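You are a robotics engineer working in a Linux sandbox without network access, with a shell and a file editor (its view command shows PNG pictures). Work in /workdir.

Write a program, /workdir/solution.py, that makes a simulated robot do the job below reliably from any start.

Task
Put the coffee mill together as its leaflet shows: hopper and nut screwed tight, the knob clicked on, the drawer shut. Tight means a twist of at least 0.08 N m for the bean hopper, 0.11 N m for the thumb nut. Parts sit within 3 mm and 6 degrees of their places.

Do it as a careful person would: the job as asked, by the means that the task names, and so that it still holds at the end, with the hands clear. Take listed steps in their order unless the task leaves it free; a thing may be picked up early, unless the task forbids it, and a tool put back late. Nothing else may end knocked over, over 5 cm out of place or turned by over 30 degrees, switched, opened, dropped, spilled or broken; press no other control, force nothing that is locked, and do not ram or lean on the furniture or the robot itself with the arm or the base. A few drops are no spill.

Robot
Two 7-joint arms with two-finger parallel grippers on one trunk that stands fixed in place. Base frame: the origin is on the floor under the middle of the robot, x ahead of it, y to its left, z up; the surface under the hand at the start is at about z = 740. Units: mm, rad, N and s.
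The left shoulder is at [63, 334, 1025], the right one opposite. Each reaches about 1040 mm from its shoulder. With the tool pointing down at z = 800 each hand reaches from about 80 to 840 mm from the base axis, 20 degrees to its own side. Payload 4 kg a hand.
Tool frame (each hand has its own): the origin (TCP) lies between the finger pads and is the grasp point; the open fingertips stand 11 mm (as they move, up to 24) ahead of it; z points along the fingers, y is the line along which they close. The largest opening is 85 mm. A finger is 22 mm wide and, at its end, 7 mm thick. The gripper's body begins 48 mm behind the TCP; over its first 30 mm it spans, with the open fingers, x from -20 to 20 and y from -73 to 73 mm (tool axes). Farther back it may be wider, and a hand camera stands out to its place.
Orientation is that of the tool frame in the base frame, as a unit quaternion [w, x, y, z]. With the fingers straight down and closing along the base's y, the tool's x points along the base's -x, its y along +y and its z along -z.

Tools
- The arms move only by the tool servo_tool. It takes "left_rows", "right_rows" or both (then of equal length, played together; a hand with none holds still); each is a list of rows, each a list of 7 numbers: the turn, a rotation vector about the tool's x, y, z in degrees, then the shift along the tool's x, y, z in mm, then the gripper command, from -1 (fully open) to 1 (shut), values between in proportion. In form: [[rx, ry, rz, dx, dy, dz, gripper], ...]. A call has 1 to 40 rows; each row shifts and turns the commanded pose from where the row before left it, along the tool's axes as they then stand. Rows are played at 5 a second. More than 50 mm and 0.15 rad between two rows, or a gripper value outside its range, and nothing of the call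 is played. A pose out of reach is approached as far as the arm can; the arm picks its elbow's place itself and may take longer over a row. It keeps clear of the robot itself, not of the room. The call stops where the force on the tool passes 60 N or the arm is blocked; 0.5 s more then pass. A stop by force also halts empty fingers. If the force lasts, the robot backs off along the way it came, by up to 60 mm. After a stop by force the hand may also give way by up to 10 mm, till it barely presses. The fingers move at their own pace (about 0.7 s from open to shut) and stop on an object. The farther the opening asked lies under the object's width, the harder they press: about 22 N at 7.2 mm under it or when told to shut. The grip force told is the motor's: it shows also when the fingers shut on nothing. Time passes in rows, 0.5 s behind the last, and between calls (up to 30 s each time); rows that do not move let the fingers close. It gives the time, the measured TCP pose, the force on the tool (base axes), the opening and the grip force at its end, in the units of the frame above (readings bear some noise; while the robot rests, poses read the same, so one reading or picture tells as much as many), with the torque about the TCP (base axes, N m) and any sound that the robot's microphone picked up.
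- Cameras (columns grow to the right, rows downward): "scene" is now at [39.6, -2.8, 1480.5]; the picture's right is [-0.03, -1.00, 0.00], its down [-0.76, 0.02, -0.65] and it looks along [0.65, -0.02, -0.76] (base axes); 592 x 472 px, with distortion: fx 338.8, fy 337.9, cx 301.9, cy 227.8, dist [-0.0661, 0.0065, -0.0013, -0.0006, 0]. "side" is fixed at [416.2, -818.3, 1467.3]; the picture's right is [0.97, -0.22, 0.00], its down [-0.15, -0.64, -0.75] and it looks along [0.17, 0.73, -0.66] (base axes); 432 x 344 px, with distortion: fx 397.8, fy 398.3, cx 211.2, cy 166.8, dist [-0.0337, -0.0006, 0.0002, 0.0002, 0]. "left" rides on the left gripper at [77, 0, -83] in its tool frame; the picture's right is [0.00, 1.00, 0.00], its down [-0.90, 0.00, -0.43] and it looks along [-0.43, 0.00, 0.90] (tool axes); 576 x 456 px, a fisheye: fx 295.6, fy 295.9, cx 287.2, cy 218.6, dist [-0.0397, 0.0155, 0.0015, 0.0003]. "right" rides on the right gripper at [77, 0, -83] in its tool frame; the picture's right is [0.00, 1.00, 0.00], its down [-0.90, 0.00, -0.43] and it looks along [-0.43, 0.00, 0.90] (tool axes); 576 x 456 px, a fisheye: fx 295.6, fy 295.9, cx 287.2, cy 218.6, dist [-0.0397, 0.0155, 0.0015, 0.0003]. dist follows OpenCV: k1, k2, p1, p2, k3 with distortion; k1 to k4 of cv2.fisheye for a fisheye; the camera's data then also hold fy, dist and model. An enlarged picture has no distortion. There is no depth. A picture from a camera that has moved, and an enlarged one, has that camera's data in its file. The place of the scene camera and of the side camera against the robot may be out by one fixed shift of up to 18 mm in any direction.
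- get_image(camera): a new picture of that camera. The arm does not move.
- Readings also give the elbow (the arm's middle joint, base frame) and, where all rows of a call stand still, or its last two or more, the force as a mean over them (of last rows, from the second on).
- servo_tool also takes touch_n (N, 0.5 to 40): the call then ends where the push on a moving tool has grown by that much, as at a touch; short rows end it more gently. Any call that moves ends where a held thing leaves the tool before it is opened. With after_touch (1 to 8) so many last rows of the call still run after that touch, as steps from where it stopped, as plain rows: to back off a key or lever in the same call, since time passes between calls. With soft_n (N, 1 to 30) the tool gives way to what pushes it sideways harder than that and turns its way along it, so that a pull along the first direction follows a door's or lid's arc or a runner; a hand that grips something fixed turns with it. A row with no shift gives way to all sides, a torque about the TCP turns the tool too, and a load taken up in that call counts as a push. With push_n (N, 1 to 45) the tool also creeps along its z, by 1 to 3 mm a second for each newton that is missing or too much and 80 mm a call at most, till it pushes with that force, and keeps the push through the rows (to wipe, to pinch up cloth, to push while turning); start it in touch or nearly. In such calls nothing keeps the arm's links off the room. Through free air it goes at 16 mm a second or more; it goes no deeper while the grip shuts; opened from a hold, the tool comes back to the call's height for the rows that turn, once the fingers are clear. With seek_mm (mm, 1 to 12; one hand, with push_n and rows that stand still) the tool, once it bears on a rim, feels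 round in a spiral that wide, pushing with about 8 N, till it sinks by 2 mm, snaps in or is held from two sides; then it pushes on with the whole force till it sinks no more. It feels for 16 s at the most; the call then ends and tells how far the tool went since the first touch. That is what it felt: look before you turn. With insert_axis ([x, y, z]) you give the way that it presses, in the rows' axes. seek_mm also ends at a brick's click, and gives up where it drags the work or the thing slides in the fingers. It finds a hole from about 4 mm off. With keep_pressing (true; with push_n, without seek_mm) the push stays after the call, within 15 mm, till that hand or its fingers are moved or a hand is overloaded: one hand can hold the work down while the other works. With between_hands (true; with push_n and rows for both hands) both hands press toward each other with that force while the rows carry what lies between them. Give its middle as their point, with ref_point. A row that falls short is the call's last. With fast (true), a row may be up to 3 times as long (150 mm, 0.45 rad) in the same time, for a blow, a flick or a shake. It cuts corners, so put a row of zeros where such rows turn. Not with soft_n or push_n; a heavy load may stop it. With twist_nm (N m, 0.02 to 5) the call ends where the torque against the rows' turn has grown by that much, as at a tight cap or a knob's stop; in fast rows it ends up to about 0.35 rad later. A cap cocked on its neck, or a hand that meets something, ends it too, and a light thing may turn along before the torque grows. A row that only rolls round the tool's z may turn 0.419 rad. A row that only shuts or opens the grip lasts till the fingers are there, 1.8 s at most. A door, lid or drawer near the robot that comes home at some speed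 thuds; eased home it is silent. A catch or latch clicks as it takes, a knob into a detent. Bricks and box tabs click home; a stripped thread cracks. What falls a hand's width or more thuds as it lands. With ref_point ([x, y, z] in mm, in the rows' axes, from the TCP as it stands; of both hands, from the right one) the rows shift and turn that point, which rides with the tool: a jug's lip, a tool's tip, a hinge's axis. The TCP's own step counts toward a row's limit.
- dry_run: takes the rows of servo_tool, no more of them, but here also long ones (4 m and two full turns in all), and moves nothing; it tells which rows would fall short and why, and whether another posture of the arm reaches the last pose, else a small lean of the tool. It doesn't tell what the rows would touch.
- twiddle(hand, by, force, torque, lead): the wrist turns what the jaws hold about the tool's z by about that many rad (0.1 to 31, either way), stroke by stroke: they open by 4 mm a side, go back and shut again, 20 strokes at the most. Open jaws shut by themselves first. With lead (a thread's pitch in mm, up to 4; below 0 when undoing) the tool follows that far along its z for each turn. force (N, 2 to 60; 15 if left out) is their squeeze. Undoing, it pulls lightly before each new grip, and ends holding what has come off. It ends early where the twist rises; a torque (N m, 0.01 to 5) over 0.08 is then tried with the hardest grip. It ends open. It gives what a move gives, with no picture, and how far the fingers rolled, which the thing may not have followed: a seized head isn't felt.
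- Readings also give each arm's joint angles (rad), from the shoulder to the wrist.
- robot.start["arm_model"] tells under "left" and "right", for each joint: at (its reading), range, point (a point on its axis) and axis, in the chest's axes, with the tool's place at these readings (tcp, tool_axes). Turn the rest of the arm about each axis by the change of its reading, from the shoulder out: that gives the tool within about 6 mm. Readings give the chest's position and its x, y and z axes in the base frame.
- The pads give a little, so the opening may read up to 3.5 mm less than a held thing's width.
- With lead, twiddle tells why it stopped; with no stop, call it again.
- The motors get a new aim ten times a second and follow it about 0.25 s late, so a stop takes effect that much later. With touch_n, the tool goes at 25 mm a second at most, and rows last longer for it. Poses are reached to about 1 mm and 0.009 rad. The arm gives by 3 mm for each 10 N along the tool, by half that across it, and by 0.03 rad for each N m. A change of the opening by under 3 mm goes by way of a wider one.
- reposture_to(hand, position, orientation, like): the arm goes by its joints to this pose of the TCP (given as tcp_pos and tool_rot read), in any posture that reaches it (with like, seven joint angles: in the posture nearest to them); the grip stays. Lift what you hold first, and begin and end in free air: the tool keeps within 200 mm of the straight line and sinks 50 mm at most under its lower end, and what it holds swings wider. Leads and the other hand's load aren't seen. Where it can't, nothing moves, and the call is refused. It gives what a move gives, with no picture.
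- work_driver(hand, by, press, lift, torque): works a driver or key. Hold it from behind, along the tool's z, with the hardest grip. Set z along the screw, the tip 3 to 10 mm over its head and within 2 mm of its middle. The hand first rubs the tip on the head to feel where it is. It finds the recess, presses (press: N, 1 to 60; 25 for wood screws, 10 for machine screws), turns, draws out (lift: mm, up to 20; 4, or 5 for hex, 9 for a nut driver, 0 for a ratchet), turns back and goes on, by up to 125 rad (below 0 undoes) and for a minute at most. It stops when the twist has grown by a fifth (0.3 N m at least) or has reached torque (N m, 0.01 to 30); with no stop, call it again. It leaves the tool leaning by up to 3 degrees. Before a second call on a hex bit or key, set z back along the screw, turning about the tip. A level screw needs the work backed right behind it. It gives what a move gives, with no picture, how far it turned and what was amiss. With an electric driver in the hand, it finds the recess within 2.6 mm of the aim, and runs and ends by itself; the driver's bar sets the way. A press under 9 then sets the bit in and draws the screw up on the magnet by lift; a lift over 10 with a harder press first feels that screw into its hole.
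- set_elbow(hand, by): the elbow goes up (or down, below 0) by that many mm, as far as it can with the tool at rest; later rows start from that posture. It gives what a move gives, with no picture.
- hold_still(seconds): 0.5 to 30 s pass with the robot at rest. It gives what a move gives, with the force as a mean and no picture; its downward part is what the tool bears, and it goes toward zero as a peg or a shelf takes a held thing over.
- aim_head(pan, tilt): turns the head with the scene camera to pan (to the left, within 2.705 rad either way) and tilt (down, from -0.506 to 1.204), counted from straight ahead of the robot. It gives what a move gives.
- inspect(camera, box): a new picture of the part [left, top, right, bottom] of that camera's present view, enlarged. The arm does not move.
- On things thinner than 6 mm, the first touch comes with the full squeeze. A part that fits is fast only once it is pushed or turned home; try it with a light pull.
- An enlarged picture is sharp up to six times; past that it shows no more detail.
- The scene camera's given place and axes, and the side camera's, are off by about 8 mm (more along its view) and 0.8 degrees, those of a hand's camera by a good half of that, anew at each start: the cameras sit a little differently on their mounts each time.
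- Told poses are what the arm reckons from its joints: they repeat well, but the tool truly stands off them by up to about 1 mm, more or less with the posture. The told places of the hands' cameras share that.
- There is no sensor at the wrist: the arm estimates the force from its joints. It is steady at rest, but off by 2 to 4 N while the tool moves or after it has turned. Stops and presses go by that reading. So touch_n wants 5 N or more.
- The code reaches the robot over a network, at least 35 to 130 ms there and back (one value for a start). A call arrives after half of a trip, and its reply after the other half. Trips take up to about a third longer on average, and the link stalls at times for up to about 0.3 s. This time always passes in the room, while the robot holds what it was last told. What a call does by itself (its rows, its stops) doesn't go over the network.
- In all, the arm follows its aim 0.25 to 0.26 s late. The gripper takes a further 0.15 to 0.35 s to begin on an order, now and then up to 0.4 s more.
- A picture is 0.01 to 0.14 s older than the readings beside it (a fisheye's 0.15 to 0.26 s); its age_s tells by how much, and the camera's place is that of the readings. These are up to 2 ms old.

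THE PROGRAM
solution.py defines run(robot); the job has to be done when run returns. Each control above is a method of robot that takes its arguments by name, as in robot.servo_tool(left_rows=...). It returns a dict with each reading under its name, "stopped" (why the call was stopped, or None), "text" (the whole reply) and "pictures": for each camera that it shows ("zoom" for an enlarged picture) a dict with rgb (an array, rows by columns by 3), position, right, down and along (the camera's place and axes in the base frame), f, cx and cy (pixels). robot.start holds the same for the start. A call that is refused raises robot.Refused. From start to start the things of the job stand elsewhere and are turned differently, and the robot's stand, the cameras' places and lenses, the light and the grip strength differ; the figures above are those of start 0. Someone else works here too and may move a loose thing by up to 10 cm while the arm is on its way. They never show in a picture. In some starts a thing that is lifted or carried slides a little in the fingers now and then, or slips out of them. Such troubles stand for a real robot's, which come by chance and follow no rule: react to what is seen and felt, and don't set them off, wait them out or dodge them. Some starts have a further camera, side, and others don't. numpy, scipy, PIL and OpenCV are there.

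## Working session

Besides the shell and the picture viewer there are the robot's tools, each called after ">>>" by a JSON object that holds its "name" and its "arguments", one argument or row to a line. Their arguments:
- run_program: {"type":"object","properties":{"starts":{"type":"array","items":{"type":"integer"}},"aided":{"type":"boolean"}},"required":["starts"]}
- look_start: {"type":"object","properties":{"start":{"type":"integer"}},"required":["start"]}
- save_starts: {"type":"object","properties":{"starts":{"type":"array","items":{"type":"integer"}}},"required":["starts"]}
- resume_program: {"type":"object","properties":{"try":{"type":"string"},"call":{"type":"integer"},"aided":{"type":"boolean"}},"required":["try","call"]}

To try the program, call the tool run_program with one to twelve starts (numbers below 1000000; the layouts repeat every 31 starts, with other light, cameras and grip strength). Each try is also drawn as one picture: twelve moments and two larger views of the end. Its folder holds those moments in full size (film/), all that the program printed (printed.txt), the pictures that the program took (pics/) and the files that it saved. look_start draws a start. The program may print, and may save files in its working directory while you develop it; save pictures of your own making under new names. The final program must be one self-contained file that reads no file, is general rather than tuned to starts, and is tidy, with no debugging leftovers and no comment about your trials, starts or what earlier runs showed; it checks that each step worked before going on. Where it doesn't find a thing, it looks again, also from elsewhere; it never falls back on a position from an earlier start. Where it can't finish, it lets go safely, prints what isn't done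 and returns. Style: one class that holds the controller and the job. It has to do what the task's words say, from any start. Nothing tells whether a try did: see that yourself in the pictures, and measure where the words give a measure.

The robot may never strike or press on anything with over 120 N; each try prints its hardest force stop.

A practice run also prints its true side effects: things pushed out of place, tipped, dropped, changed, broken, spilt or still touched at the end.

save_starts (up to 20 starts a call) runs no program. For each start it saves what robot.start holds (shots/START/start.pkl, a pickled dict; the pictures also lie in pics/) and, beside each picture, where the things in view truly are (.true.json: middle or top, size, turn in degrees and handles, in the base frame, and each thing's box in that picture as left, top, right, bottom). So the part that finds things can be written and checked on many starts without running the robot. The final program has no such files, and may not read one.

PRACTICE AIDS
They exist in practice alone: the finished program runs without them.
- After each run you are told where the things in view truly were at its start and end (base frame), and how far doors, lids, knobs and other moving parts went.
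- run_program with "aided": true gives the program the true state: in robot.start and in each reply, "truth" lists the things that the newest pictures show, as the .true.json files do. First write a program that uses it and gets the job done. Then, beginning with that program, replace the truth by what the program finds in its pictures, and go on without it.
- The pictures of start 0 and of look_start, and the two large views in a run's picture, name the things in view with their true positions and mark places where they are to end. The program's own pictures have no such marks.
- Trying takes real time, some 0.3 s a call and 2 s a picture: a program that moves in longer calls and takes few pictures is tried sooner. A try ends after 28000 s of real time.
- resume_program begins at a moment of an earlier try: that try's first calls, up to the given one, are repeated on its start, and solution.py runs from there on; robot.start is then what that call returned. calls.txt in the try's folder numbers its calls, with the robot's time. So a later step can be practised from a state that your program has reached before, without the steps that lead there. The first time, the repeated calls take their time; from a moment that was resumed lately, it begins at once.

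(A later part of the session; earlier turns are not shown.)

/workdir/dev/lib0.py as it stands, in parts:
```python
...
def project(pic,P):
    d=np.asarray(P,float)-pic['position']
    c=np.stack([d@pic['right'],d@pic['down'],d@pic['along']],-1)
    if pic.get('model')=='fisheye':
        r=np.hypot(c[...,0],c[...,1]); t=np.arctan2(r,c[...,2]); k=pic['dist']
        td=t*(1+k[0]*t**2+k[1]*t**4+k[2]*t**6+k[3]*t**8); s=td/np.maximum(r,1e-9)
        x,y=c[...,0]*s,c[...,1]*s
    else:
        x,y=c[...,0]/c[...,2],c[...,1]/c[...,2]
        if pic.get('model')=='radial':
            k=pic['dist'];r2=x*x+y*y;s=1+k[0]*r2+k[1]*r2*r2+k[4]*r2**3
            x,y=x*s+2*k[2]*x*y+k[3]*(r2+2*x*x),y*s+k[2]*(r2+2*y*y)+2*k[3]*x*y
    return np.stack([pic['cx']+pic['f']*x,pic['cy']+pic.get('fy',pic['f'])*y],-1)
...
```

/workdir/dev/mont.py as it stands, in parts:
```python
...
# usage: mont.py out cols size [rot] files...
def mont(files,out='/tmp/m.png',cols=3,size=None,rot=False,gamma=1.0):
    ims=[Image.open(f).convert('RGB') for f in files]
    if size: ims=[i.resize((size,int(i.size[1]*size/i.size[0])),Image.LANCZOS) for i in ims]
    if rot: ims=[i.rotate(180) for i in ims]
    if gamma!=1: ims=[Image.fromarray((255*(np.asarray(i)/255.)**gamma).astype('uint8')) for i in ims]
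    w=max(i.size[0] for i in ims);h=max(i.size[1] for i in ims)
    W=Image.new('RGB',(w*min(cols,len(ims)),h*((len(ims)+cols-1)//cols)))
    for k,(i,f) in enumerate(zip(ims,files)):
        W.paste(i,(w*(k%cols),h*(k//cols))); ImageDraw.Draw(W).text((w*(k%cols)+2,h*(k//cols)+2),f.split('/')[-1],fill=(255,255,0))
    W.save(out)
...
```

```bash
mkdir -p /workdir/src && cd /workdir && cat > src/a_geom.py <<'E'
import numpy as np
import cv2
from scipy.spatial.transform import Rotation

# ---------------------------------------------------------------- poses (4 x 4; mm and degrees)

X, Y, Z = np.eye(3)


def unit(v):
    return v / np.maximum(np.linalg.norm(v, axis=-1, keepdims=True), 1e-9)


def pose(position=(0, 0, 0), rotation=np.eye(3)):
    T = np.eye(4)
    T[:3, :3], T[:3, 3] = rotation, position
    return T


def shift(x=0.0, y=0.0, z=0.0):
    return pose((x, y, z))


def turn(axis, degrees):
    return pose(rotation=Rotation.from_rotvec(np.radians(degrees) * unit(np.asarray(axis, float))).as_matrix())


def inv(T):
    return pose(-T[:3, :3].T @ T[:3, 3], T[:3, :3].T)


def apply(T, points):
    return np.asarray(points, float) @ T[:3, :3].T + T[:3, 3]


def rotvec(T):
    return np.degrees(Rotation.from_matrix(T[:3, :3]).as_rotvec())


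def angle_between(a, b):
    return np.degrees(np.arctan2(np.linalg.norm(np.cross(a, b)), np.dot(a, b)))


def swing(a, b):
    """The shortest turn that takes direction a to direction b."""
    axis = np.cross(a, b)
    return turn(axis if np.linalg.norm(axis) > 1e-9 else np.cross(a, a[[1, 2, 0]] + X), angle_between(a, b))


def nudged(T, step):
    """T shifted by step[:3] and turned about its own origin by the rotation vector step[3:]."""
    return pose(T[:3, 3] + step[:3], Rotation.from_rotvec(np.radians(step[3:])).as_matrix() @ T[:3, :3])


def heading(v):
    return np.degrees(np.arctan2(v[1], v[0]))


def wrap(degrees, period=360.0):
    return (degrees + period / 2) % period - period / 2


def tilt(T):
    return angle_between(T[:3, 2], Z)


def levelled(T):
    return pose(T[:3, 3], (swing(T[:3, 2], Z) @ T)[:3, :3])


DOWN = turn(Y, 180)


def tool_pose(position, yaw, lean=0.0, toward=0.0):
    """Fingers down, camera on the robot's side at yaw 0; the fingers lean by `lean` toward a heading."""
    return pose(position) @ turn(turn(Z, toward)[:3, 1], -lean) @ turn(Z, yaw) @ DOWN


# ---------------------------------------------------------------- solids and their visible edges

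CELL = 0.2


def solid(polygon, heights, place, cut):
    polygon = np.asarray(polygon, float)
    filled = np.where((polygon[:, :1] == 0) & (heights is None), polygon - [1, 0], polygon)
    corner = filled.min(0) - 1
    mask = np.zeros(np.ceil((filled.max(0) + 1 - corner) / CELL).astype(int)[::-1], np.uint8)
    cv2.fillPoly(mask, [np.round((filled - corner) / CELL * 16).astype(np.int32)], 1, shift=4)
    mask = (cv2.dilate if cut else cv2.erode)(mask, np.ones((3, 3), np.uint8))
    return dict(polygon=polygon, heights=heights, place=place, back=inv(place), cut=cut, mask=mask > 0, corner=corner)


def lathe(profile, place=np.eye(4), cut=False):
    """A solid of revolution about z from its closed (radius, height) profile."""
    return solid(profile, None, place, cut)


def rod(radius, low, high, place=np.eye(4), cut=False):
    return lathe([(0, low), (radius, low), (radius, high), (0, high)], place, cut)


def prism(polygon, low, high, place=np.eye(4), cut=False):
    return solid(polygon, (low, high), place, cut)


def box(xs, ys, zs, place=np.eye(4), cut=False):
    return prism([(xs[0], ys[0]), (xs[1], ys[0]), (xs[1], ys[1]), (xs[0], ys[1])], *zs, place, cut)


def inside(model, points):
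    """Which of the points (in the model's frame) lie within it; cuts take away from the solids before them."""
    result = np.zeros(points.shape[:-1], bool)
    for s in model:
        q = apply(s['back'], points)
        u, v = (np.hypot(q[..., 0], q[..., 1]), q[..., 2]) if s['heights'] is None else (q[..., 0], q[..., 1])
        rows, cols = s['mask'].shape
        hit = s['mask'][np.clip((v - s['corner'][1]) / CELL + 0.5, 0, rows - 1).astype(int),
                        np.clip((u - s['corner'][0]) / CELL + 0.5, 0, cols - 1).astype(int)]
        if s['heights'] is not None:
            margin = -CELL if s['cut'] else CELL
            hit &= (q[..., 2] > s['heights'][0] + margin) & (q[..., 2] < s['heights'][1] - margin)
        result = result & ~hit if s['cut'] else result | hit
    return result


def edges(model, eye, spacing):
    """Points on the model's creases and on its contours as seen from the eye, with their tangents."""
    points, tangents = [], []

    def add(s, p, t):
        points.append(apply(s['place'], p))
        tangents.append(np.broadcast_to(t, p.shape) @ s['place'][:3, :3].T)

    def line(s, a, b):
        n = int(np.linalg.norm(np.subtract(b, a)) / spacing + 0.37)
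        if n:
            add(s, a + np.outer((np.arange(n) + 0.5) / n, np.subtract(b, a)), unit(np.subtract(b, a)))

    for s in model:
        polygon = s['polygon']
        e = apply(s['back'], eye)
        for a, b in zip(polygon, np.roll(polygon, -1, 0)):
            if s['heights'] is not None:
                for z in s['heights']:
                    line(s, (*a, z), (*b, z))
                line(s, (*a, s['heights'][0]), (*a, s['heights'][1]))
                continue
            if a[0] > 0:
                t = np.linspace(0, 2 * np.pi, int(2 * np.pi * a[0] / spacing) + 4, endpoint=False)
                add(s, np.c_[a[0] * np.cos(t), a[0] * np.sin(t), 0 * t + a[1]], np.c_[-np.sin(t), np.cos(t), 0 * t])
            if abs(b[1] - a[1]) > 0.5 and max(a[0], b[0]) > 0:
                c = (a[0] + (b[0] - a[0]) * (e[2] - a[1]) / (b[1] - a[1])) / (np.hypot(e[0], e[1]) + 1e-9)
                for t in np.arctan2(e[1], e[0]) + np.array([-1, 1]) * np.arccos(c) if abs(c) < 1 else ():
                    line(s, *[(r * np.cos(t), r * np.sin(t), z) for r, z in (a, b)])
    return np.vstack(points), np.vstack(tangents)


SIGHT_STEPS = np.r_[0.5, 1, 1.6, 2.3, 3:20:1.5, 20:60:2.5, 60:170:5]


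def unhidden(model, points, eye):
    sight = points[:, None] + unit(eye - points)[:, None] * SIGHT_STEPS[:, None]
    return ~inside(model, sight).any(1)


# ---------------------------------------------------------------- pictures

def pixels(view, points):
    q = apply(inv(view['eye']), points)
    depth = np.maximum(q[..., 2:], 1.0)
    return q[..., :2] / depth * view['f'] + view['centre']


def rays(view, uv):
    q = (np.asarray(uv, float) - view['centre']) / view['f']
    return np.concatenate([q, np.ones_like(q[..., :1])], -1) @ view['eye'][:3, :3].T


def on_level(view, uv, z):
    d, eye = rays(view, uv), view['eye'][:3, 3]
    return eye + d * (z - eye[2]) / np.minimum(d[..., 2:], -1e-6)


def sample(image, uv):
    uv = np.asarray(uv, np.float32)
    flat = uv.reshape(1, -1, 2) if uv.ndim == 2 else uv.reshape(uv.shape[0], -1, 2)
    values = cv2.remap(image, flat, None, cv2.INTER_LINEAR, borderMode=cv2.BORDER_REPLICATE)
    return values.reshape(uv.shape[:-1] + image.shape[2:])


def smoothed(view, blur):
    """The picture's logarithm, in which an edge is as strong in shade as in light."""
    if blur not in view['cache']:
        view['cache'][blur] = np.log(cv2.GaussianBlur(view['rgb'].astype(np.float32), (0, 0), blur) + 14)
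    return view['cache'][blur]


def outline(model, T, view, spacing, screens=()):
    """The edge points of a model at T that the view shows: their places, pixels and pixel normals."""
    eye = view['eye'][:3, 3]
    own_eye = apply(inv(T), eye)
    p, t = edges(model, own_eye, spacing)
    seen = unhidden(model, p, own_eye)
    p, t = apply(T, p[seen]), t[seen] @ T[:3, :3].T
    uv = pixels(view, p)
    seen = (uv > 4).all(1) & (uv < np.array(view['rgb'].shape[1::-1]) - 5).all(1)
    for other, place in [*screens, *view['screens']]:
        seen[seen] = unhidden(other, apply(inv(place), p[seen]), apply(inv(place), eye))
    p, t, uv = p[seen], t[seen], uv[seen]
    along = unit(pixels(view, p + 0.1 * t) - uv)
    return p, uv, np.c_[-along[:, 1], along[:, 0]]


def edge_offsets(view, p, uv, normal, reach):
    """For each edge point, how far (mm) along its normal the picture's edge lies, and how plain that edge is."""
    scale = view['f'] / apply(inv(view['eye']), p)[:, 2]
    step = max(reach * np.median(scale) / 5, 0.7)
    image = smoothed(view, 1 if step < 1.5 else 2 if step < 3 else 3)
    k = np.arange(-13, 14)
    line = uv[:, None] + normal[:, None] * (k * step)[:, None]
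    aside = np.c_[normal[:, 1], -normal[:, 0]][:, None] * max(2.0, step)
    profile = (sample(image, line) + sample(image, line + aside) + sample(image, line - aside)) / 3
    slope = np.linalg.norm(profile[:, 2:] - profile[:, :-2], axis=2) * max(1.0, 1.5 / step)
    before, here, after = slope[:, :-2], slope[:, 1:-1], slope[:, 2:]
    plain = here ** 2 / (here ** 2 + 0.08 ** 2)
    merit = plain * here ** 0.25 * np.exp(-0.5 * (k[2:-2] / 5) ** 2) * (here >= before) * (here >= after)
    best = np.arange(len(p)), merit.argmax(1)
    fine = 0.5 * (after[best] - before[best]) / np.maximum(2 * here[best] - before[best] - after[best], 1e-6)
    return (k[2:-2][best[1]] + np.clip(fine, -0.5, 0.5)) * step / scale, plain[best] * (merit[best] > 0), scale


def fit(model, T, views, slack, reaches=(3, 2, 1.3, 0.8, 0.5, 0.35), spacing=1.5, screens=()):
    """Moves a model from T till its edges lie on those of the pictures.

    slack: how far T may be off (three shifts, three turns). Gives the pose and the share of edges found.
    """
    start, stiffness, share = T, 1 / np.square(np.maximum(slack, 1e-3)), 0.0
    for reach in reaches:
        rates, offsets, weights = [], [], []
        for view in views:
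            p, uv, normal = outline(model, T, view, spacing, screens)
            if len(p) < 5:
                continue
            offset, plain, scale = edge_offsets(view, p, uv, normal, reach)
            push = np.stack([((pixels(view, p + 0.01 * a) - uv) * normal).sum(1) / scale / 0.01 for a in (X, Y, Z)], 1)
            rates.append(np.c_[push, np.radians(np.cross(p - T[:3, 3], push))])
            offsets.append(offset)
            weights.append(plain)
        if not rates:
            return start, 0.0
        J, offset, plain = np.vstack(rates), np.concatenate(offsets), np.concatenate(weights)
        gone = np.r_[T[:3, 3] - start[:3, 3], rotvec(T @ inv(start))]
        step, miss = np.zeros(6), offset
        for _ in range(6):
            w = plain / (1 + (miss / (0.6 * reach)) ** 2) ** 2 * min(1.0, 60 / len(J)) / reach ** 2
            step = np.linalg.solve(J.T * w @ J + np.diag(stiffness), J.T * w @ offset - stiffness * gone)
            miss = offset - J @ step
        T = nudged(T, step)
        share = float(np.mean(plain * np.exp(-0.5 * (miss / (0.7 * reach)) ** 2)))
    return T, share
E
cat > dev/vis.py <<'E'
import sys,pickle,glob,json,time
exec(open('/workdir/src/a_geom.py').read())
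np.set_printoptions(precision=2,suppress=True,linewidth=170)
def camT(p): 
    R=np.c_[p['right'],p['down'],p['along']];u,_,vt=np.linalg.svd(R);return pose(p['position'],u@vt)
def mkview(p,D=np.eye(4)): return dict(rgb=p['rgb'],eye=camT(p)@D,f=p['f'],centre=np.array([p['cx'],p['cy']]),cache={},screens=[])
def overlay(view,items,gamma=.6,spacing=1.0,up=1):
    im=(255*(view['rgb']/255.)**gamma).astype(np.uint8).copy()
    if up!=1: im=cv2.resize(im,None,fx=up,fy=up,interpolation=cv2.INTER_CUBIC)
    for m,T in items:
        p,uv,n=outline(m,T,view,spacing)
        for u in uv: cv2.circle(im,tuple(np.round(((u+.5)*up-.5)*16).astype(int)),14,(0,255,0),-1,cv2.LINE_AA,4)
    return im
def sheet(ims,cols=3,size=None,out='/tmp/m.png'):
    if size: ims=[cv2.resize(i,(size,int(size*i.shape[0]/i.shape[1])),interpolation=cv2.INTER_AREA) for i in ims]
    h=max(i.shape[0] for i in ims);w=max(i.shape[1] for i in ims)
    W=np.zeros((h*((len(ims)+cols-1)//cols),w*min(cols,len(ims)),3),np.uint8)
    for k,i in enumerate(ims): W[h*(k//cols):h*(k//cols)+i.shape[0],w*(k%cols):w*(k%cols)+i.shape[1]]=i
    cv2.imwrite(out,W[...,::-1])
def gfit(build,x0,sig,reaches=(3,2,1.3,.8,.5,.35,.3),spacing=1.5,verbose=False):
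    """general fit: build(x)-> list of (model,T,view); x dict or array"""
    x=np.array(x0,float);x0=x.copy();sig=np.array(sig,float)
    for reach in reaches:
        base=build(x);S=[]
        for m,T,v in base:
            eye=apply(inv(T),v['eye'][:3,3]);p,t=edges(m,eye,spacing);idx=np.flatnonzero(unhidden(m,p,eye))
            pw=apply(T,p[idx]);uv=pixels(v,pw);ok=(uv>4).all(1)&(uv<np.array(v['rgb'].shape[1::-1])-5).all(1)
            for o,pl in v['screens']: ok&=unhidden(o,apply(inv(pl),pw),apply(inv(pl),v['eye'][:3,3]))
            idx=idx[ok];pw=pw[ok];uv=uv[ok];al=unit(pixels(v,pw+.1*t[idx]@T[:3,:3].T)-uv);n=np.c_[-al[:,1],al[:,0]]
            off,pl,sc=edge_offsets(v,pw,uv,n,reach);S.append((idx,uv,n,off,pl,sc,len(p)))
        J=[]
        for i in range(len(x)):
            col=None
            for eps in(1e-4,-1e-4):
                y=x.copy();y[i]+=eps;c=[]
                for (m,T,v),(idx,uv,n,off,pl,sc,N) in zip(build(y),S):
                    p,t=edges(m,apply(inv(T),v['eye'][:3,3]),spacing)
                    if len(p)!=N: c=None;break
                    c.append(((pixels(v,apply(T,p[idx]))-uv)*n).sum(1)/sc/eps)
                if c is not None: col=np.concatenate(c);break
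            J.append(col)
        J=np.array(J).T;off=np.concatenate([s[3] for s in S]);pl=np.concatenate([s[4] for s in S]);miss=off
        for _ in range(8):
            w=pl/(1+(miss/(.6*reach))**2)**2/reach**2*.3
            H=J.T*w@J+np.diag(sig**-2.);st=np.linalg.solve(H,J.T*w@off-(x-x0)/sig**2);miss=off-J@st
        x=x+st
        share=np.mean(pl*np.exp(-.5*(miss/(.7*reach))**2))
        if verbose: print(reach,round(share,3),x)
    return x,np.sqrt(np.diag(np.linalg.inv(H))),share
NOM=pose([76.8,-.1,-83],np.c_[[0,1,0],[-.90283,0,-.43],[-.43,0,.90283]])
TOLD={'left':shift(0,0,-1.2)@NOM,'right':shift(0,0,.1)@NOM}
E
cat > /tmp/a.py <<'E'
exec(open('dev/vis.py').read())
from functools import lru_cache
@lru_cache(None)
def case(a,zt,ro,rc,ri,b):
    return [box((-a,a),(-a,a),(zt-9,zt)),lathe([(ri,zt),(ro,zt),(ro,98-(ro-rc)),(rc,98),(ri,98)]),box((-b,b),(-b,b),(0,8))]
for s in (6,11,14):
  L=pickle.load(open(f'runs/005_start{s}/log.pkl','rb'))
  for h in('right','left'):
    es=[e for e in L if e['h']==h and e['tag']=='case'];t=es[0]['truth']['mill case']
    V=[mkview(e['pic']) for e in es]
    def build(x):
        T=shift(x[0],x[1],740)@turn(Z,x[2]);D=inv(TOLD[h])@nudged(TOLD[h],np.r_[x[3:8],0])
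        return [(case(*x[8:]),T,dict(v,eye=v['eye']@D)) for v in V]
    x0=[*t['centre'][:2],t['yaw'],0,0,0,0,0,62,88,26,25,20.5,66]
    x,sd,sh=gfit(build,x0,[1,1,1,4,4,4,.5,.5,2,2,1,1,1,.01],reaches=(5,5,3,3,2,1.3,.8,.5,.35),spacing=3)
    print(s,h,x-np.r_[x0[:3],np.zeros(11)],round(sh,2))
    if s==6 and h=='right': sheet([overlay(v,[(m,T)],spacing=3) for m,T,v in build(x)],2)
E
python3 /tmp/a.py
```

```text
6 right [ 0.92 -0.24  0.32  2.86 -5.05  1.35 -0.28  0.31 61.74 87.33 26.52 24.32 20.93 66.  ] 0.41
6 left [ 0.45  0.81 -0.13  0.44 -2.86 -2.63 -0.39  0.26 61.11 86.05 27.04 27.06 20.7  66.  ] 0.59
11 right [-0.74  0.75 -0.94 -0.44 -4.73 -2.07  0.03  0.04 61.17 84.34 27.07 25.63 20.89 66.  ] 0.49
11 left [ 0.24  0.66 -0.56  0.25 -0.38 -1.19 -0.34  0.11 62.75 88.62 25.8  24.51 19.99 66.  ] 0.28
14 right [ 0.52  1.09  0.05  2.57 -0.43 -9.97  0.41  0.55 59.63 85.59 26.26 26.28 20.07 66.  ] 0.48
14 left [ 0.99  1.38  0.63 -2.66 -0.85  3.11 -0.39  0.34 60.77 85.88 26.83 26.84 20.55 66.  ] 0.47
```

View /tmp/m.png

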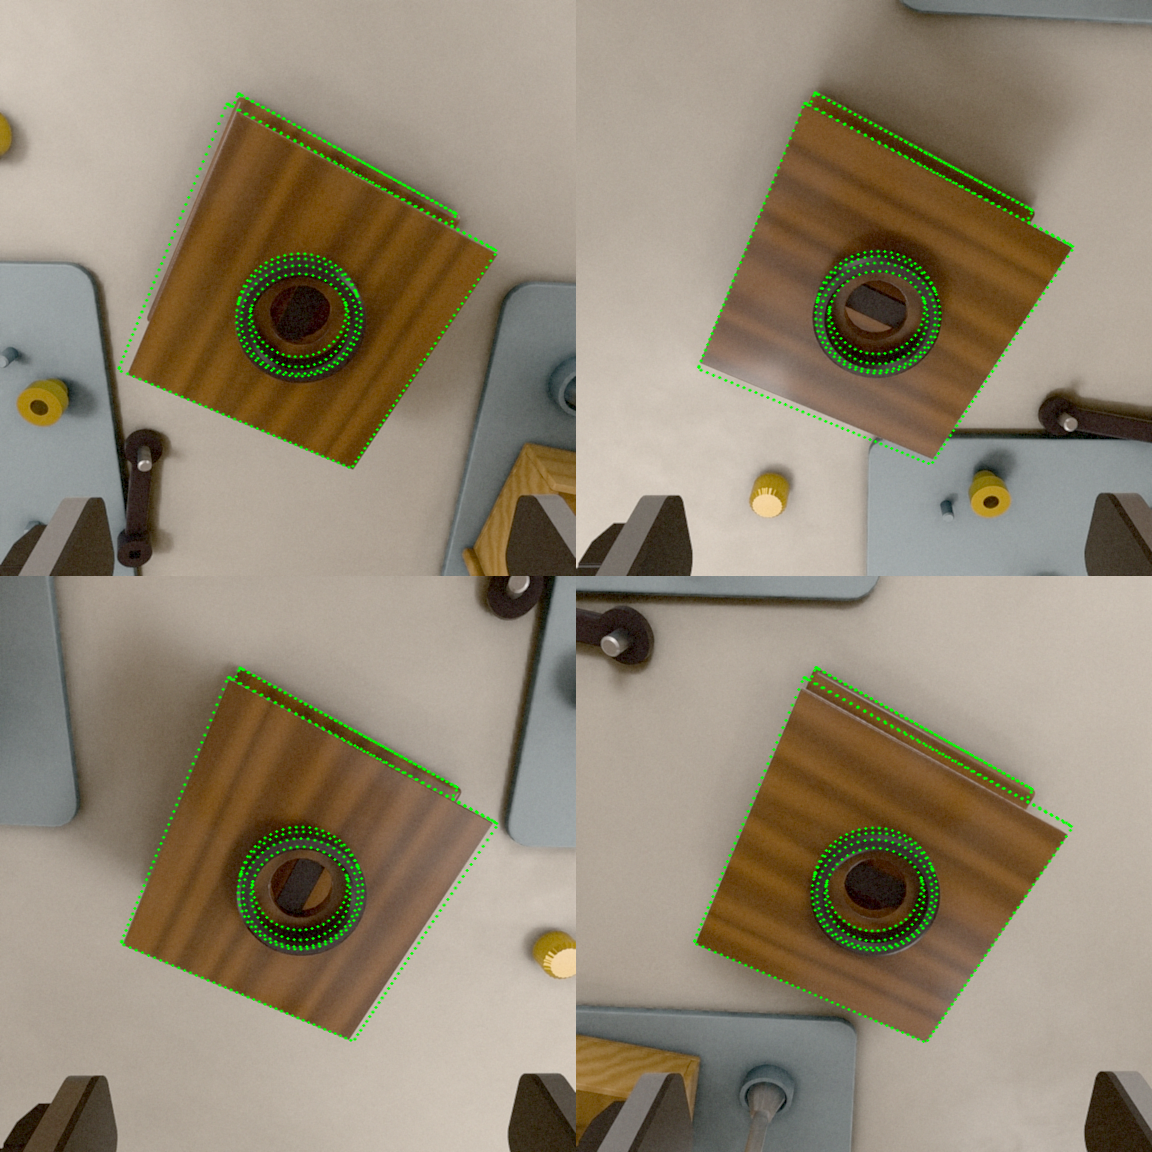

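```bash
cd /workdir && cat > src/c_arm.py <<'E'

# ---------------------------------------------------------------- the arms

HANDS = ('left', 'right')
SIDE = {'left': 1, 'right': -1}
OTHER = {'left': 'right', 'right': 'left'}
SHOULDER = {hand: np.array([60.0, 330.0 * SIDE[hand], 1025.0]) for hand in HANDS}
UPPER_ARM, FOREARM, WRIST_TO_TCP = 420.9, 314.4, 309.4
WIDEST = 85.0
CAMERA_AXES = np.c_[[0, 1, 0], [-0.90283, 0, -0.43], [-0.43, 0, 0.90283]]
TOLD_MOUNT = {'left': pose((76.8, -0.1, -84.2), CAMERA_AXES), 'right': pose((76.8, -0.1, -82.9), CAMERA_AXES)}


def posture(hand, T):
    """With the elbow up: how much room (about mm) the arm has at this tool pose, and its last joint's angle."""
    wrist = T[:3, 3] - WRIST_TO_TCP * T[:3, 2]
    span = np.linalg.norm(wrist - SHOULDER[hand])
    way = (wrist - SHOULDER[hand]) / span
    up = unit(Z - way[2] * way)
    along = min((UPPER_ARM ** 2 - FOREARM ** 2 + span ** 2) / (2 * span), UPPER_ARM - 1)
    forearm = unit((span - along) * way - np.sqrt(UPPER_ARM ** 2 - along ** 2) * up)
    bend = angle_between(forearm, T[:3, 2])
    hinge = np.cross(forearm, T[:3, 2])
    roll = np.degrees(np.arctan2(hinge @ T[:3, 0], -hinge @ T[:3, 1]))
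    room = min(728 - span, span - 290, 3 * (114 - bend), 3 * (bend - 20), 2 * (150 - abs(roll)),
               440 - wrist[1] * SIDE[hand] * (hand == 'left'), 200 + wrist[1] * SIDE[hand], wrist[0] - 170)
    return room, roll


def fingertip(opening):
    """How far the fingertips stand ahead of the TCP."""
    return np.interp(opening, [0, 20, 40, 60, 85], [24.3, 23.6, 21.6, 18.2, 11.2])


def hand_points(opening):
    """Points on the outside of the gripper, its camera and the wrist, in the tool frame."""
    tip, half = fingertip(opening), opening / 2
    slabs = [(11, half, half + 7.5, tip), (11, half, half + 7.5, tip - 10), (11, half, half + 12, tip - 20),
             (11, half, half + 15, tip - 32), (19, half * 0.8, half + 21, tip - 44), (20, 0, 62 + half / 4, -50),
             (20, 0, 62 + half / 4, -65), (20, 0, 62 + half / 4, -80)]
    points = [(x, side * y, z) for wide, near, far, z in slabs for x in (-wide, 0, wide) for side in (-1, 1)
              for y in np.linspace(near, far, 2 + int((far - near) / 15))]
    points += [(r * np.cos(t), r * np.sin(t), z) for r, z in ((38, -80), (40, -110), (47, -145), (47, -190), (47, -250))
               for t in np.radians(np.arange(0, 360, 30))]
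    points += [(x, y, z) for x, z in ((45, -85), (62, -86), (78, -78), (94, -70), (106, -98), (80, -150), (80, -190))
               for y in (-22, 0, 22)]
    return np.array(points)


def box_distance(points, T, low, high):
    q = apply(inv(T), points)
    beyond = np.maximum(low - q, q - high)
    return np.linalg.norm(np.maximum(beyond, 0), axis=-1) + np.minimum(beyond.max(-1), 0)


def glide(hand, start, goal, step, turn_step=7.5):
    """Poses on the straight way from start to goal, rolling the way round that the last joint allows."""
    tip = swing(start[:3, 2], goal[:3, 2])
    lean = rotvec(tip)
    roll = rotvec(inv(tip @ start) @ goal)[2]

    def at(share, roll):
        rotation = turn(lean + 1e-12, share * np.linalg.norm(lean)) @ start @ turn(Z, share * roll)
        return pose(start[:3, 3] + share * (goal[:3, 3] - start[:3, 3]), rotation[:3, :3])

    angles = np.unwrap([posture(hand, at(share, roll))[1] for share in np.linspace(0, 1, 9)], period=360)
    if abs(angles[-1]) > 185:
        roll -= 360 * np.sign(roll) if abs(roll) > 60 else 0
    distance, bend = np.linalg.norm(goal[:3, 3] - start[:3, 3]), np.linalg.norm(lean)
    rolls_only = distance < 1.5 and bend < 1
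    count = int(np.ceil(max(distance / step, np.hypot(bend, roll) / turn_step, 1)))
    return [at((i + 1) / count, roll) for i in range(count)]
E
cat > /tmp/a.py <<'E'
exec(open('dev/vis.py').read());exec(open('src/c_arm.py').read())
def P(rd,h):
    q=rd[h+'_tool_rot'];return pose(rd[h+'_tcp_pos'],Rotation.from_quat([*q[1:],q[0]]).as_matrix())
for e in pickle.load(open(f'runs/005_start14/log.pkl','rb')):
    if e['tag'] in('case','open'):
        h=e['h'];print(h,posture(h,P(e['rd'],h)),np.degrees(e['rd'][h+'_joint angles']))
E
python3 /tmp/a.py
```

```text
right (np.float64(9.175227330022494), np.float64(145.41238633498875)) [ -6.02  27.27 -59.47  94.48  24.69  72.59 121.52]
right (np.float64(14.132854976433464), np.float64(142.93357251178327)) [ 17.82  50.08 -48.7   56.89  35.29  85.6  123.01]
right (np.float64(82.7198904623425), np.float64(52.92745137456977)) [ 24.29  46.12 -30.42  57.01  21.77  81.99  40.62]
right (np.float64(83.1250508607892), np.float64(-36.67800064783106)) [ 32.37  42.97  -9.91  57.7    6.59  79.81 -40.62]
right (np.float64(44.99028577142218), np.float64(-127.50485711428891)) [  42.11   42.51   11.17   58.38   -7.39   79.81 -122.73]
left (np.float64(9.080294760085792), np.float64(-145.4598526199571)) [  86.29   39.42   89.73   97.4   -39.48   84.11 -171.89]
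left (np.float64(4.407079642230599), np.float64(-147.7964601788847)) [  64.92   58.5    85.77   68.12  -58.9    98.09 -175.38]
left (np.float64(55.34280622366333), np.float64(122.32859688816833)) [ 62.91  51.11  71.28  68.58 -47.78  89.73 -91.1 ]
left (np.float64(112.34421819404236), np.float64(33.18334815405409)) [ 57.52  44.29  52.31  68.3  -33.8   82.1   -9.91]
left (np.float64(111.1434856300242), np.float64(-57.52828553949034)) [ 48.01  39.82  31.11  67.49 -19.82  77.98  71.22]
```

```bash
cd /workdir && python3 - <<'E'
s=open('src/c_arm.py').read()
a=s.index('def posture');b=s.index('def fingertip')
s=s[:a]+'''def posture(hand, T):
    """With the elbow up: how much room (about mm) the arm has at this tool pose, and its last joint's angle."""
    wrist = T[:3, 3] - WRIST_TO_TCP * T[:3, 2]
    span = np.linalg.norm(wrist - SHOULDER[hand])
    way = (wrist - SHOULDER[hand]) / span
    up = unit(Z - way[2] * way)
    along = min((UPPER_ARM ** 2 - FOREARM ** 2 + span ** 2) / (2 * span), UPPER_ARM - 1)
    rise = np.sqrt(UPPER_ARM ** 2 - along ** 2)
    forearm = unit((span - along) * way - rise * up)
    bend = angle_between(forearm, T[:3, 2])
    hinge = np.cross(forearm, T[:3, 2])
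    roll = -SIDE[hand] * np.degrees(np.arctan2(hinge @ T[:3, 0], -hinge @ T[:3, 1]))
    elbow_out = SIDE[hand] * (SHOULDER[hand] + along * way + rise * up)[1] + rise * np.sin(np.radians(0.2 * roll))
    room = min(728 - span, span - 290, 3 * (114 - bend), 3 * (bend - 20), 2 * (150 - abs(roll)),
               ELBOW_ROOM[hand] - elbow_out, 200 + wrist[1] * SIDE[hand], wrist[0] - 170)
    return room, roll


'''+s[b:]
s=s.replace("WIDEST = 85.0","ELBOW_ROOM = {'left': 470.0, 'right': 650.0}\nWIDEST = 85.0")
s=s.replace("    rolls_only = distance < 1.5 and bend < 1\n","")
open('src/c_arm.py','w').write(s)
E
cat > src/e_ctl.py <<'E'


class CoffeeMillJob:
    """The two-arm controller and the job of putting the coffee mill together."""

    def __init__(self, robot):
        self.robot = robot
        self.now = dict(robot.start)
        self.asked = {hand: WIDEST for hand in HANDS}
        self.mount = dict(TOLD_MOUNT)
        self.held = {hand: None for hand in HANDS}
        self.places = {}
        self.fixtures = []

    # ------------------------------------------------------------ readings and plain moves

    def call(self, tool, **arguments):
        reply = getattr(self.robot, tool)(**arguments)
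        self.now.update(reply)
        return reply

    def tcp(self, hand):
        w, x, y, z = self.now[hand + '_tool_rot']
        return pose(self.now[hand + '_tcp_pos'], Rotation.from_quat([x, y, z, w]).as_matrix())

    def opening(self, hand):
        return self.now[hand + '_opening']

    def force(self, hand):
        return np.array(self.now[hand + '_wrist_force'], float)

    def rows(self, hand, poses, rest=0):
        grip = float(np.clip(1 - 2 * self.asked[hand] / WIDEST, -1, 1))
        steps = [inv(a) @ b for a, b in zip([self.tcp(hand), *poses], poses)] + [np.eye(4)] * rest
        return [[*map(float, rotvec(step)), *map(float, step[:3, 3]), grip] for step in steps]

    def play(self, hand, poses, rest=0, **options):
        """Takes the tool through these poses, then stands for `rest` rows."""
        while len(poses) + rest > 40:
            reply = self.call('servo_tool', **{hand + '_rows': self.rows(hand, poses[:30])}, **options)
            if reply['stopped']:
                return reply
            poses = glide(hand, self.tcp(hand), poses[30], 45) + poses[31:]
        return self.call('servo_tool', **{hand + '_rows': self.rows(hand, poses, rest)}, **options)

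    def move(self, hand, goal, step=35.0, rest=0, **options):
        return self.play(hand, glide(hand, self.tcp(hand), goal, step), rest, **options)

    def set_opening(self, hand, width):
        self.asked[hand] = float(np.clip(width, 0, WIDEST))
        return self.play(hand, [], rest=1)

    # ------------------------------------------------------------ finding a way

    def obstacles(self, skip=()):
        parts = [(T, *BOUNDS[name]) for name, T in self.places.items() if name not in skip]
        return parts + self.fixtures

    def body(self, hand, opening=None):
        """Points on the hand and on what it holds, in the tool frame."""
        points = hand_points(self.opening(hand) if opening is None else opening)
        if self.held[hand]:
            name, grip = self.held[hand]
            points = np.vstack([points, apply(grip, SKIN[name])])
        return points

    def clearance(self, hand, poses, points, skip=()):
        """The least gap between these tool points, at these poses, and the table, the things and the other hand."""
        points = np.vstack([apply(T, points) for T in poses])
        gaps = [box_distance(points, *obstacle).min() for obstacle in self.obstacles(skip)]
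        other = box_distance(points, self.tcp(OTHER[hand]), np.array([-50, -80, -350]), np.array([105, 80, -45]))
        return min(points[:, 2].min() - TABLE, other.min() - 15, *gaps)

    def within_reach(self, hand, T, height):
        """T raised to a height and drawn toward the shoulder as far as the arm needs."""
        T = shift(z=max(0.0, height - T[2, 3])) @ T
        inward = unit((SHOULDER[hand] - T[:3, 3]) * [1, 1, 0])
        return max((pose(d * inward) @ T for d in range(0, 200, 20)), key=lambda P: min(posture(hand, P)[0], 5))

    def route(self, hand, goal, step=40.0):
        """The lowest way to the goal that keeps clear of everything, else the clearest."""
        start, points = self.tcp(hand), self.body(hand)
        wanted = min(25.0, *(self.clearance(hand, [T], points) - 1 for T in (start, goal)))
        best, best_merit = None, -np.inf
        for height in (None, 860, 900, 940, 980, 1020, 1060, 1100, 1140):
            stops = [start, *(self.within_reach(hand, T, height) for T in (start, goal) if height), goal]
            legs = [(a, b) for a, b in zip(stops, stops[1:]) if not np.allclose(a, b)] or [(start, goal)]
            fine = [T for a, b in legs for T in glide(hand, a, b, 15.0)]
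            merit = min(self.clearance(hand, fine, points) - wanted, 0) + 0.2 * min(
                min(posture(hand, T)[0] for T in fine[::2]) + 20, 0)
            if merit > best_merit:
                best, best_merit = [T for a, b in legs for T in glide(hand, a, b, step)], merit
            if merit >= 0:
                break
        return best

    def travel(self, hand, goal, rest=0):
        reply = self.play(hand, self.route(hand, goal), rest)
        miss = inv(goal) @ self.tcp(hand)
        return not reply['stopped'] and np.linalg.norm(miss[:3, 3]) < 8 and np.linalg.norm(rotvec(miss)) < 3

    def home(self, hand):
        return tool_pose((330, 300 * SIDE[hand], 1040), 180)

    def unwind(self, hand):
        """Brings the wrist to the middle of its range and the elbow up."""
        self.move(hand, pose(self.home(hand)[:3, 3] + [70, -40 * SIDE[hand], 30], self.tcp(hand)[:3, :3]))
        for _ in range(2):
            roll = -SIDE[hand] * np.degrees(self.now[hand + '_joint angles'][6])
            count = int(abs(roll) / 20) + 1
            self.play(hand, [self.tcp(hand) @ turn(Z, roll * (i + 1) / count) for i in range(count)])
            self.call('set_elbow', hand=hand, by=300)
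        self.move(hand, self.home(hand))

    # ------------------------------------------------------------ pictures

    def look(self, hand, points, margin=1.1):
        """An enlarged picture from the hand's camera that holds these points, with the camera's true pose."""
        q = apply(inv(self.tcp(hand) @ self.mount[hand]), points)
        lens = self.robot.start['pictures'][hand]
        off_axis = np.arctan2(np.hypot(q[:, 0], q[:, 1]), q[:, 2])[:, None]
        uv = unit(q[:, :2]) * off_axis * (1 + lens['dist'][0] * off_axis ** 2) * lens['f'] + [lens['cx'], lens['cy']]
        size = np.array(lens['rgb'].shape[1::-1])
        half = np.clip(np.ptp(uv, axis=0).max() * margin / 2, 48, 170)
        middle = np.clip((uv.min(0) + uv.max(0)) / 2, half + 1, size - half - 1)
        picture = self.call('inspect', camera=hand, box=[int(v) for v in (*(middle - half), *(middle + half))])
        picture = picture['pictures']['zoom']
        axes = Rotation.from_matrix(np.c_[picture['right'], picture['down'], picture['along']]).as_matrix()
        tool = pose(picture['position'], axes) @ inv(TOLD_MOUNT[hand])
        return dict(rgb=picture['rgb'], f=picture['f'], centre=np.array([picture['cx'], picture['cy']]), cache={},
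                    tool=tool, eye=tool @ self.mount[hand], screens=[])

    def aimed(self, hand, orientation, target, distance, above=8.0):
        """The tool pose of this orientation that has the target at a distance, some degrees above the picture's middle."""
        sight = apply(self.mount[hand] @ turn(X, above), distance * Z)
        return pose(target - orientation[:3, :3] @ sight, orientation[:3, :3])
E
cat > dev/e4.py <<'E'
import pickle
TABLE=740.
BOUNDS={};SKIN={}
def run(robot):
    j=CoffeeMillJob(robot);log=[];out=open('out.txt','w')
    TR={}
    for k,t in enumerate(robot.start['truth']):
        n=t['name']+(str(k) if 'board' in t['name'] else '');TR[n]=t
        s=np.array(t['size'])/2+(8 if t['tilt'] else 0);BOUNDS[n]=(-s,s);j.places[n]=pose(t['centre'])@turn(Z,t['yaw'])
    j.fixtures.append((pose((885,-330,873)),-np.array([96,210,133]),np.array([96,210,133])))
    for h in HANDS: j.unwind(h);print(h,j.now[h+'_joint angles'],j.now[h+'_elbow'],file=out)
    def rec(h,tag,v):
        v=dict(v);log.append(dict(h=h,tag=tag,v=v,op=j.opening(h),tcp=j.tcp(h),q=j.now[h+'_joint angles']))
    for h in HANDS:
        j.play(h,[],3)
        for w in (85,50,20,0):
            j.set_opening(h,w);j.play(h,[],3);T=j.tcp(h)
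            print('opening',w,j.opening(h),file=out)
            for sd in ((-1,1) if w>30 else (0,)):
                rec(h,'finger',j.look(h,apply(T,[(x,sd*(w/2+4)+y,z) for x in(-11,11) for y in(-12,12) for z in (fingertip(w)+4,fingertip(w)-42)])))
        j.set_opening(h,85)
        for n,t in TR.items():
            if 'board' in n or 'leaf' in n: continue
            c=np.array(t['centre'])
            if n!='mill case' and (c[1]>0)!=(h=='left'): continue
            r=np.linalg.norm(t['size'])/2
            for az,el in [(180,85),(90,70),(-90,70),(120,40),(-120,40),(60,35),(-60,35),(180,50),(0,30),(0,50)]:
                for dist in (150+r*1.5,200+r*1.5,260+r*1.5):
                    cands=[tool_pose((0,0,0),az,90-el-25.5+8,az),tool_pose((0,0,0),az+180,90-el+25.5-8,az)]
                    ok=[G for G in (j.aimed(h,O,c,dist) for O in cands) if posture(h,G)[0]>0 and j.clearance(h,[G],j.body(h))>20]
                    if ok: break
                if not ok: continue
                g=j.travel(h,ok[0],rest=3)
                q=np.degrees(j.now[h+'_joint angles']);print(h,n,az,el,g,np.round(posture(h,ok[0])),np.round(q),j.now[h+'_elbow'],j.now['stopped'],np.round((inv(ok[0])@j.tcp(h))[:3,3],1),file=out)
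                rec(h,n,j.look(h,c+r*np.r_[np.eye(3),-np.eye(3)],1.05))
        j.travel(h,j.home(h))
    pickle.dump(dict(log=log,truth=TR),open('log.pkl','wb'))
E
cat src/a_geom.py src/c_arm.py src/e_ctl.py dev/e4.py > solution.py
```

```text
(no output)
```

>>> {"name": "run_program", "arguments": {
  "starts": [9],
  "aided": true
}}

```text
start 9: the program did not end by itself; ended at 31730 s after 38837 calls; force stops 0; side effects: none; picture: runs/006_start9/film.png
truly, at the start (base frame, mm): mill case middle [618.0, -9.0, 789.0], turned -90.0 degrees; grounds drawer middle [764.0, 165.0, 774.0], turned -70.0 degrees; burr ring middle [600.0, 320.0, 760.0], turned -167.0 degrees; burr spindle middle [598.0, 159.0, 808.0], turned -82.0 degrees; bearing bush middle [451.0, -6.0, 752.0], turned 60.0 degrees; grind setter middle [629.0, -265.0, 761.0], turned -90.0 degrees; crank middle [466.0, -172.0, 752.0], turned 95.0 degrees; bean hopper middle [448.0, 116.0, 773.0], turned -74.0 degrees; thumb nut middle [453.0, -311.0, 749.0], turned 82.0 degrees; crank knob middle [734.0, -289.0, 768.0], turned 136.0 degrees; parts board middle [639.0, -245.0, 751.0], turned -90.0 degrees; parts board middle [668.0, 239.0, 751.0], turned -82.0 degrees
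truly, at the end (base frame, mm): mill case middle [618.0, -9.0, 789.0], turned -90.0 degrees; grounds drawer middle [764.0, 165.0, 774.0], turned -70.0 degrees; burr ring middle [600.0, 320.0, 760.0], turned -167.0 degrees; burr spindle middle [598.0, 159.0, 808.0], turned -82.0 degrees; bearing bush middle [451.0, -6.0, 752.0], turned 60.0 degrees; grind setter middle [629.0, -265.0, 761.0], turned -90.0 degrees; crank middle [466.0, -172.0, 752.0], turned 95.0 degrees; bean hopper middle [448.0, 116.0, 773.0], turned -74.0 degrees; thumb nut middle [453.0, -311.0, 749.0], turned 82.0 degrees; crank knob middle [734.0, -289.0, 768.0], turned 136.0 degrees; parts board middle [639.0, -245.0, 751.0], turned -90.0 degrees; parts board middle [668.0, 239.0, 751.0], turned -82.0 degrees
```

```bash
cd /workdir; d=$(ls -d runs/* | tail -1); cut -c1-150 $d/out.txt | awk 'NR<12||NR%3==0'; grep -c False $d/out.txt
```

```text
0
```

```bash
cd /workdir; d=runs/006_start9; ls $d; ls $d/pics | wc -l; ls $d/pics | tail -4; wc $d/out.txt $d/printed.txt; head -c 1500 $d/printed.txt; head -40 $d/calls.txt | tr '\n' ';'; echo; grep -n -v servo_tool $d/calls.txt | tail -5; n=$(grep -n -v servo_tool $d/calls.txt | tail -1 | cut -d: -f1); sed -n "$n,$((n+14))p" $d/calls.txt; tail -3 $d/calls.txt; df -h . | tail -1
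```

```text
calls.txt
film
film.png
out.txt
pics
printed.txt
solution.py
34
048_zoom.json
048_zoom.png
050_zoom.json
050_zoom.png
0 0 0 runs/006_start9/out.txt
0 0 0 runs/006_start9/printed.txt
0 0 0 total
1 1.4 s servo_tool;2 4.6 s servo_tool;3 5.5 s set_elbow;4 6.4 s servo_tool;5 7.9 s set_elbow;6 9.1 s servo_tool;7 10.4 s servo_tool;8 12.9 s servo_tool;9 13.8 s set_elbow;10 15.0 s servo_tool;11 15.9 s set_elbow;12 17.1 s servo_tool;13 18.3 s servo_tool;14 19.1 s servo_tool;15 20.3 s servo_tool;16 20.4 s inspect;17 20.6 s inspect;18 22.0 s servo_tool;19 23.2 s servo_tool;20 23.3 s inspect;21 23.4 s inspect;22 24.8 s servo_tool;23 26.1 s servo_tool;24 26.2 s inspect;25 27.4 s servo_tool;26 28.6 s servo_tool;27 28.7 s inspect;28 30.3 s servo_tool;29 33.8 s servo_tool;30 33.9 s inspect;31 37.7 s servo_tool;32 37.8 s inspect;33 40.5 s servo_tool;34 40.6 s inspect;35 45.5 s servo_tool;36 45.6 s inspect;37 47.4 s servo_tool;38 47.5 s inspect;39 48.8 s servo_tool;40 48.9 s inspect;
34:34 40.6 s inspect
36:36 45.6 s inspect
38:38 47.5 s inspect
40:40 48.9 s inspect
42:42 49.9 s inspect
42 49.9 s inspect
43 50.7 s servo_tool
44 51.5 s servo_tool
45 52.4 s servo_tool
46 53.2 s servo_tool
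47 54.0 s servo_tool
48 54.8 s servo_tool
49 55.6 s servo_tool
50 56.4 s servo_tool
51 57.3 s servo_tool
52 58.1 s servo_tool
53 58.9 s servo_tool
54 59.7 s servo_tool
55 60.5 s servo_tool
56 61.3 s servo_tool
38835 31728.3 s servo_tool
38836 31729.1 s servo_tool
38837 31729.9 s servo_tool
/dev/vda        252G  1.6G   80G   2% /
```

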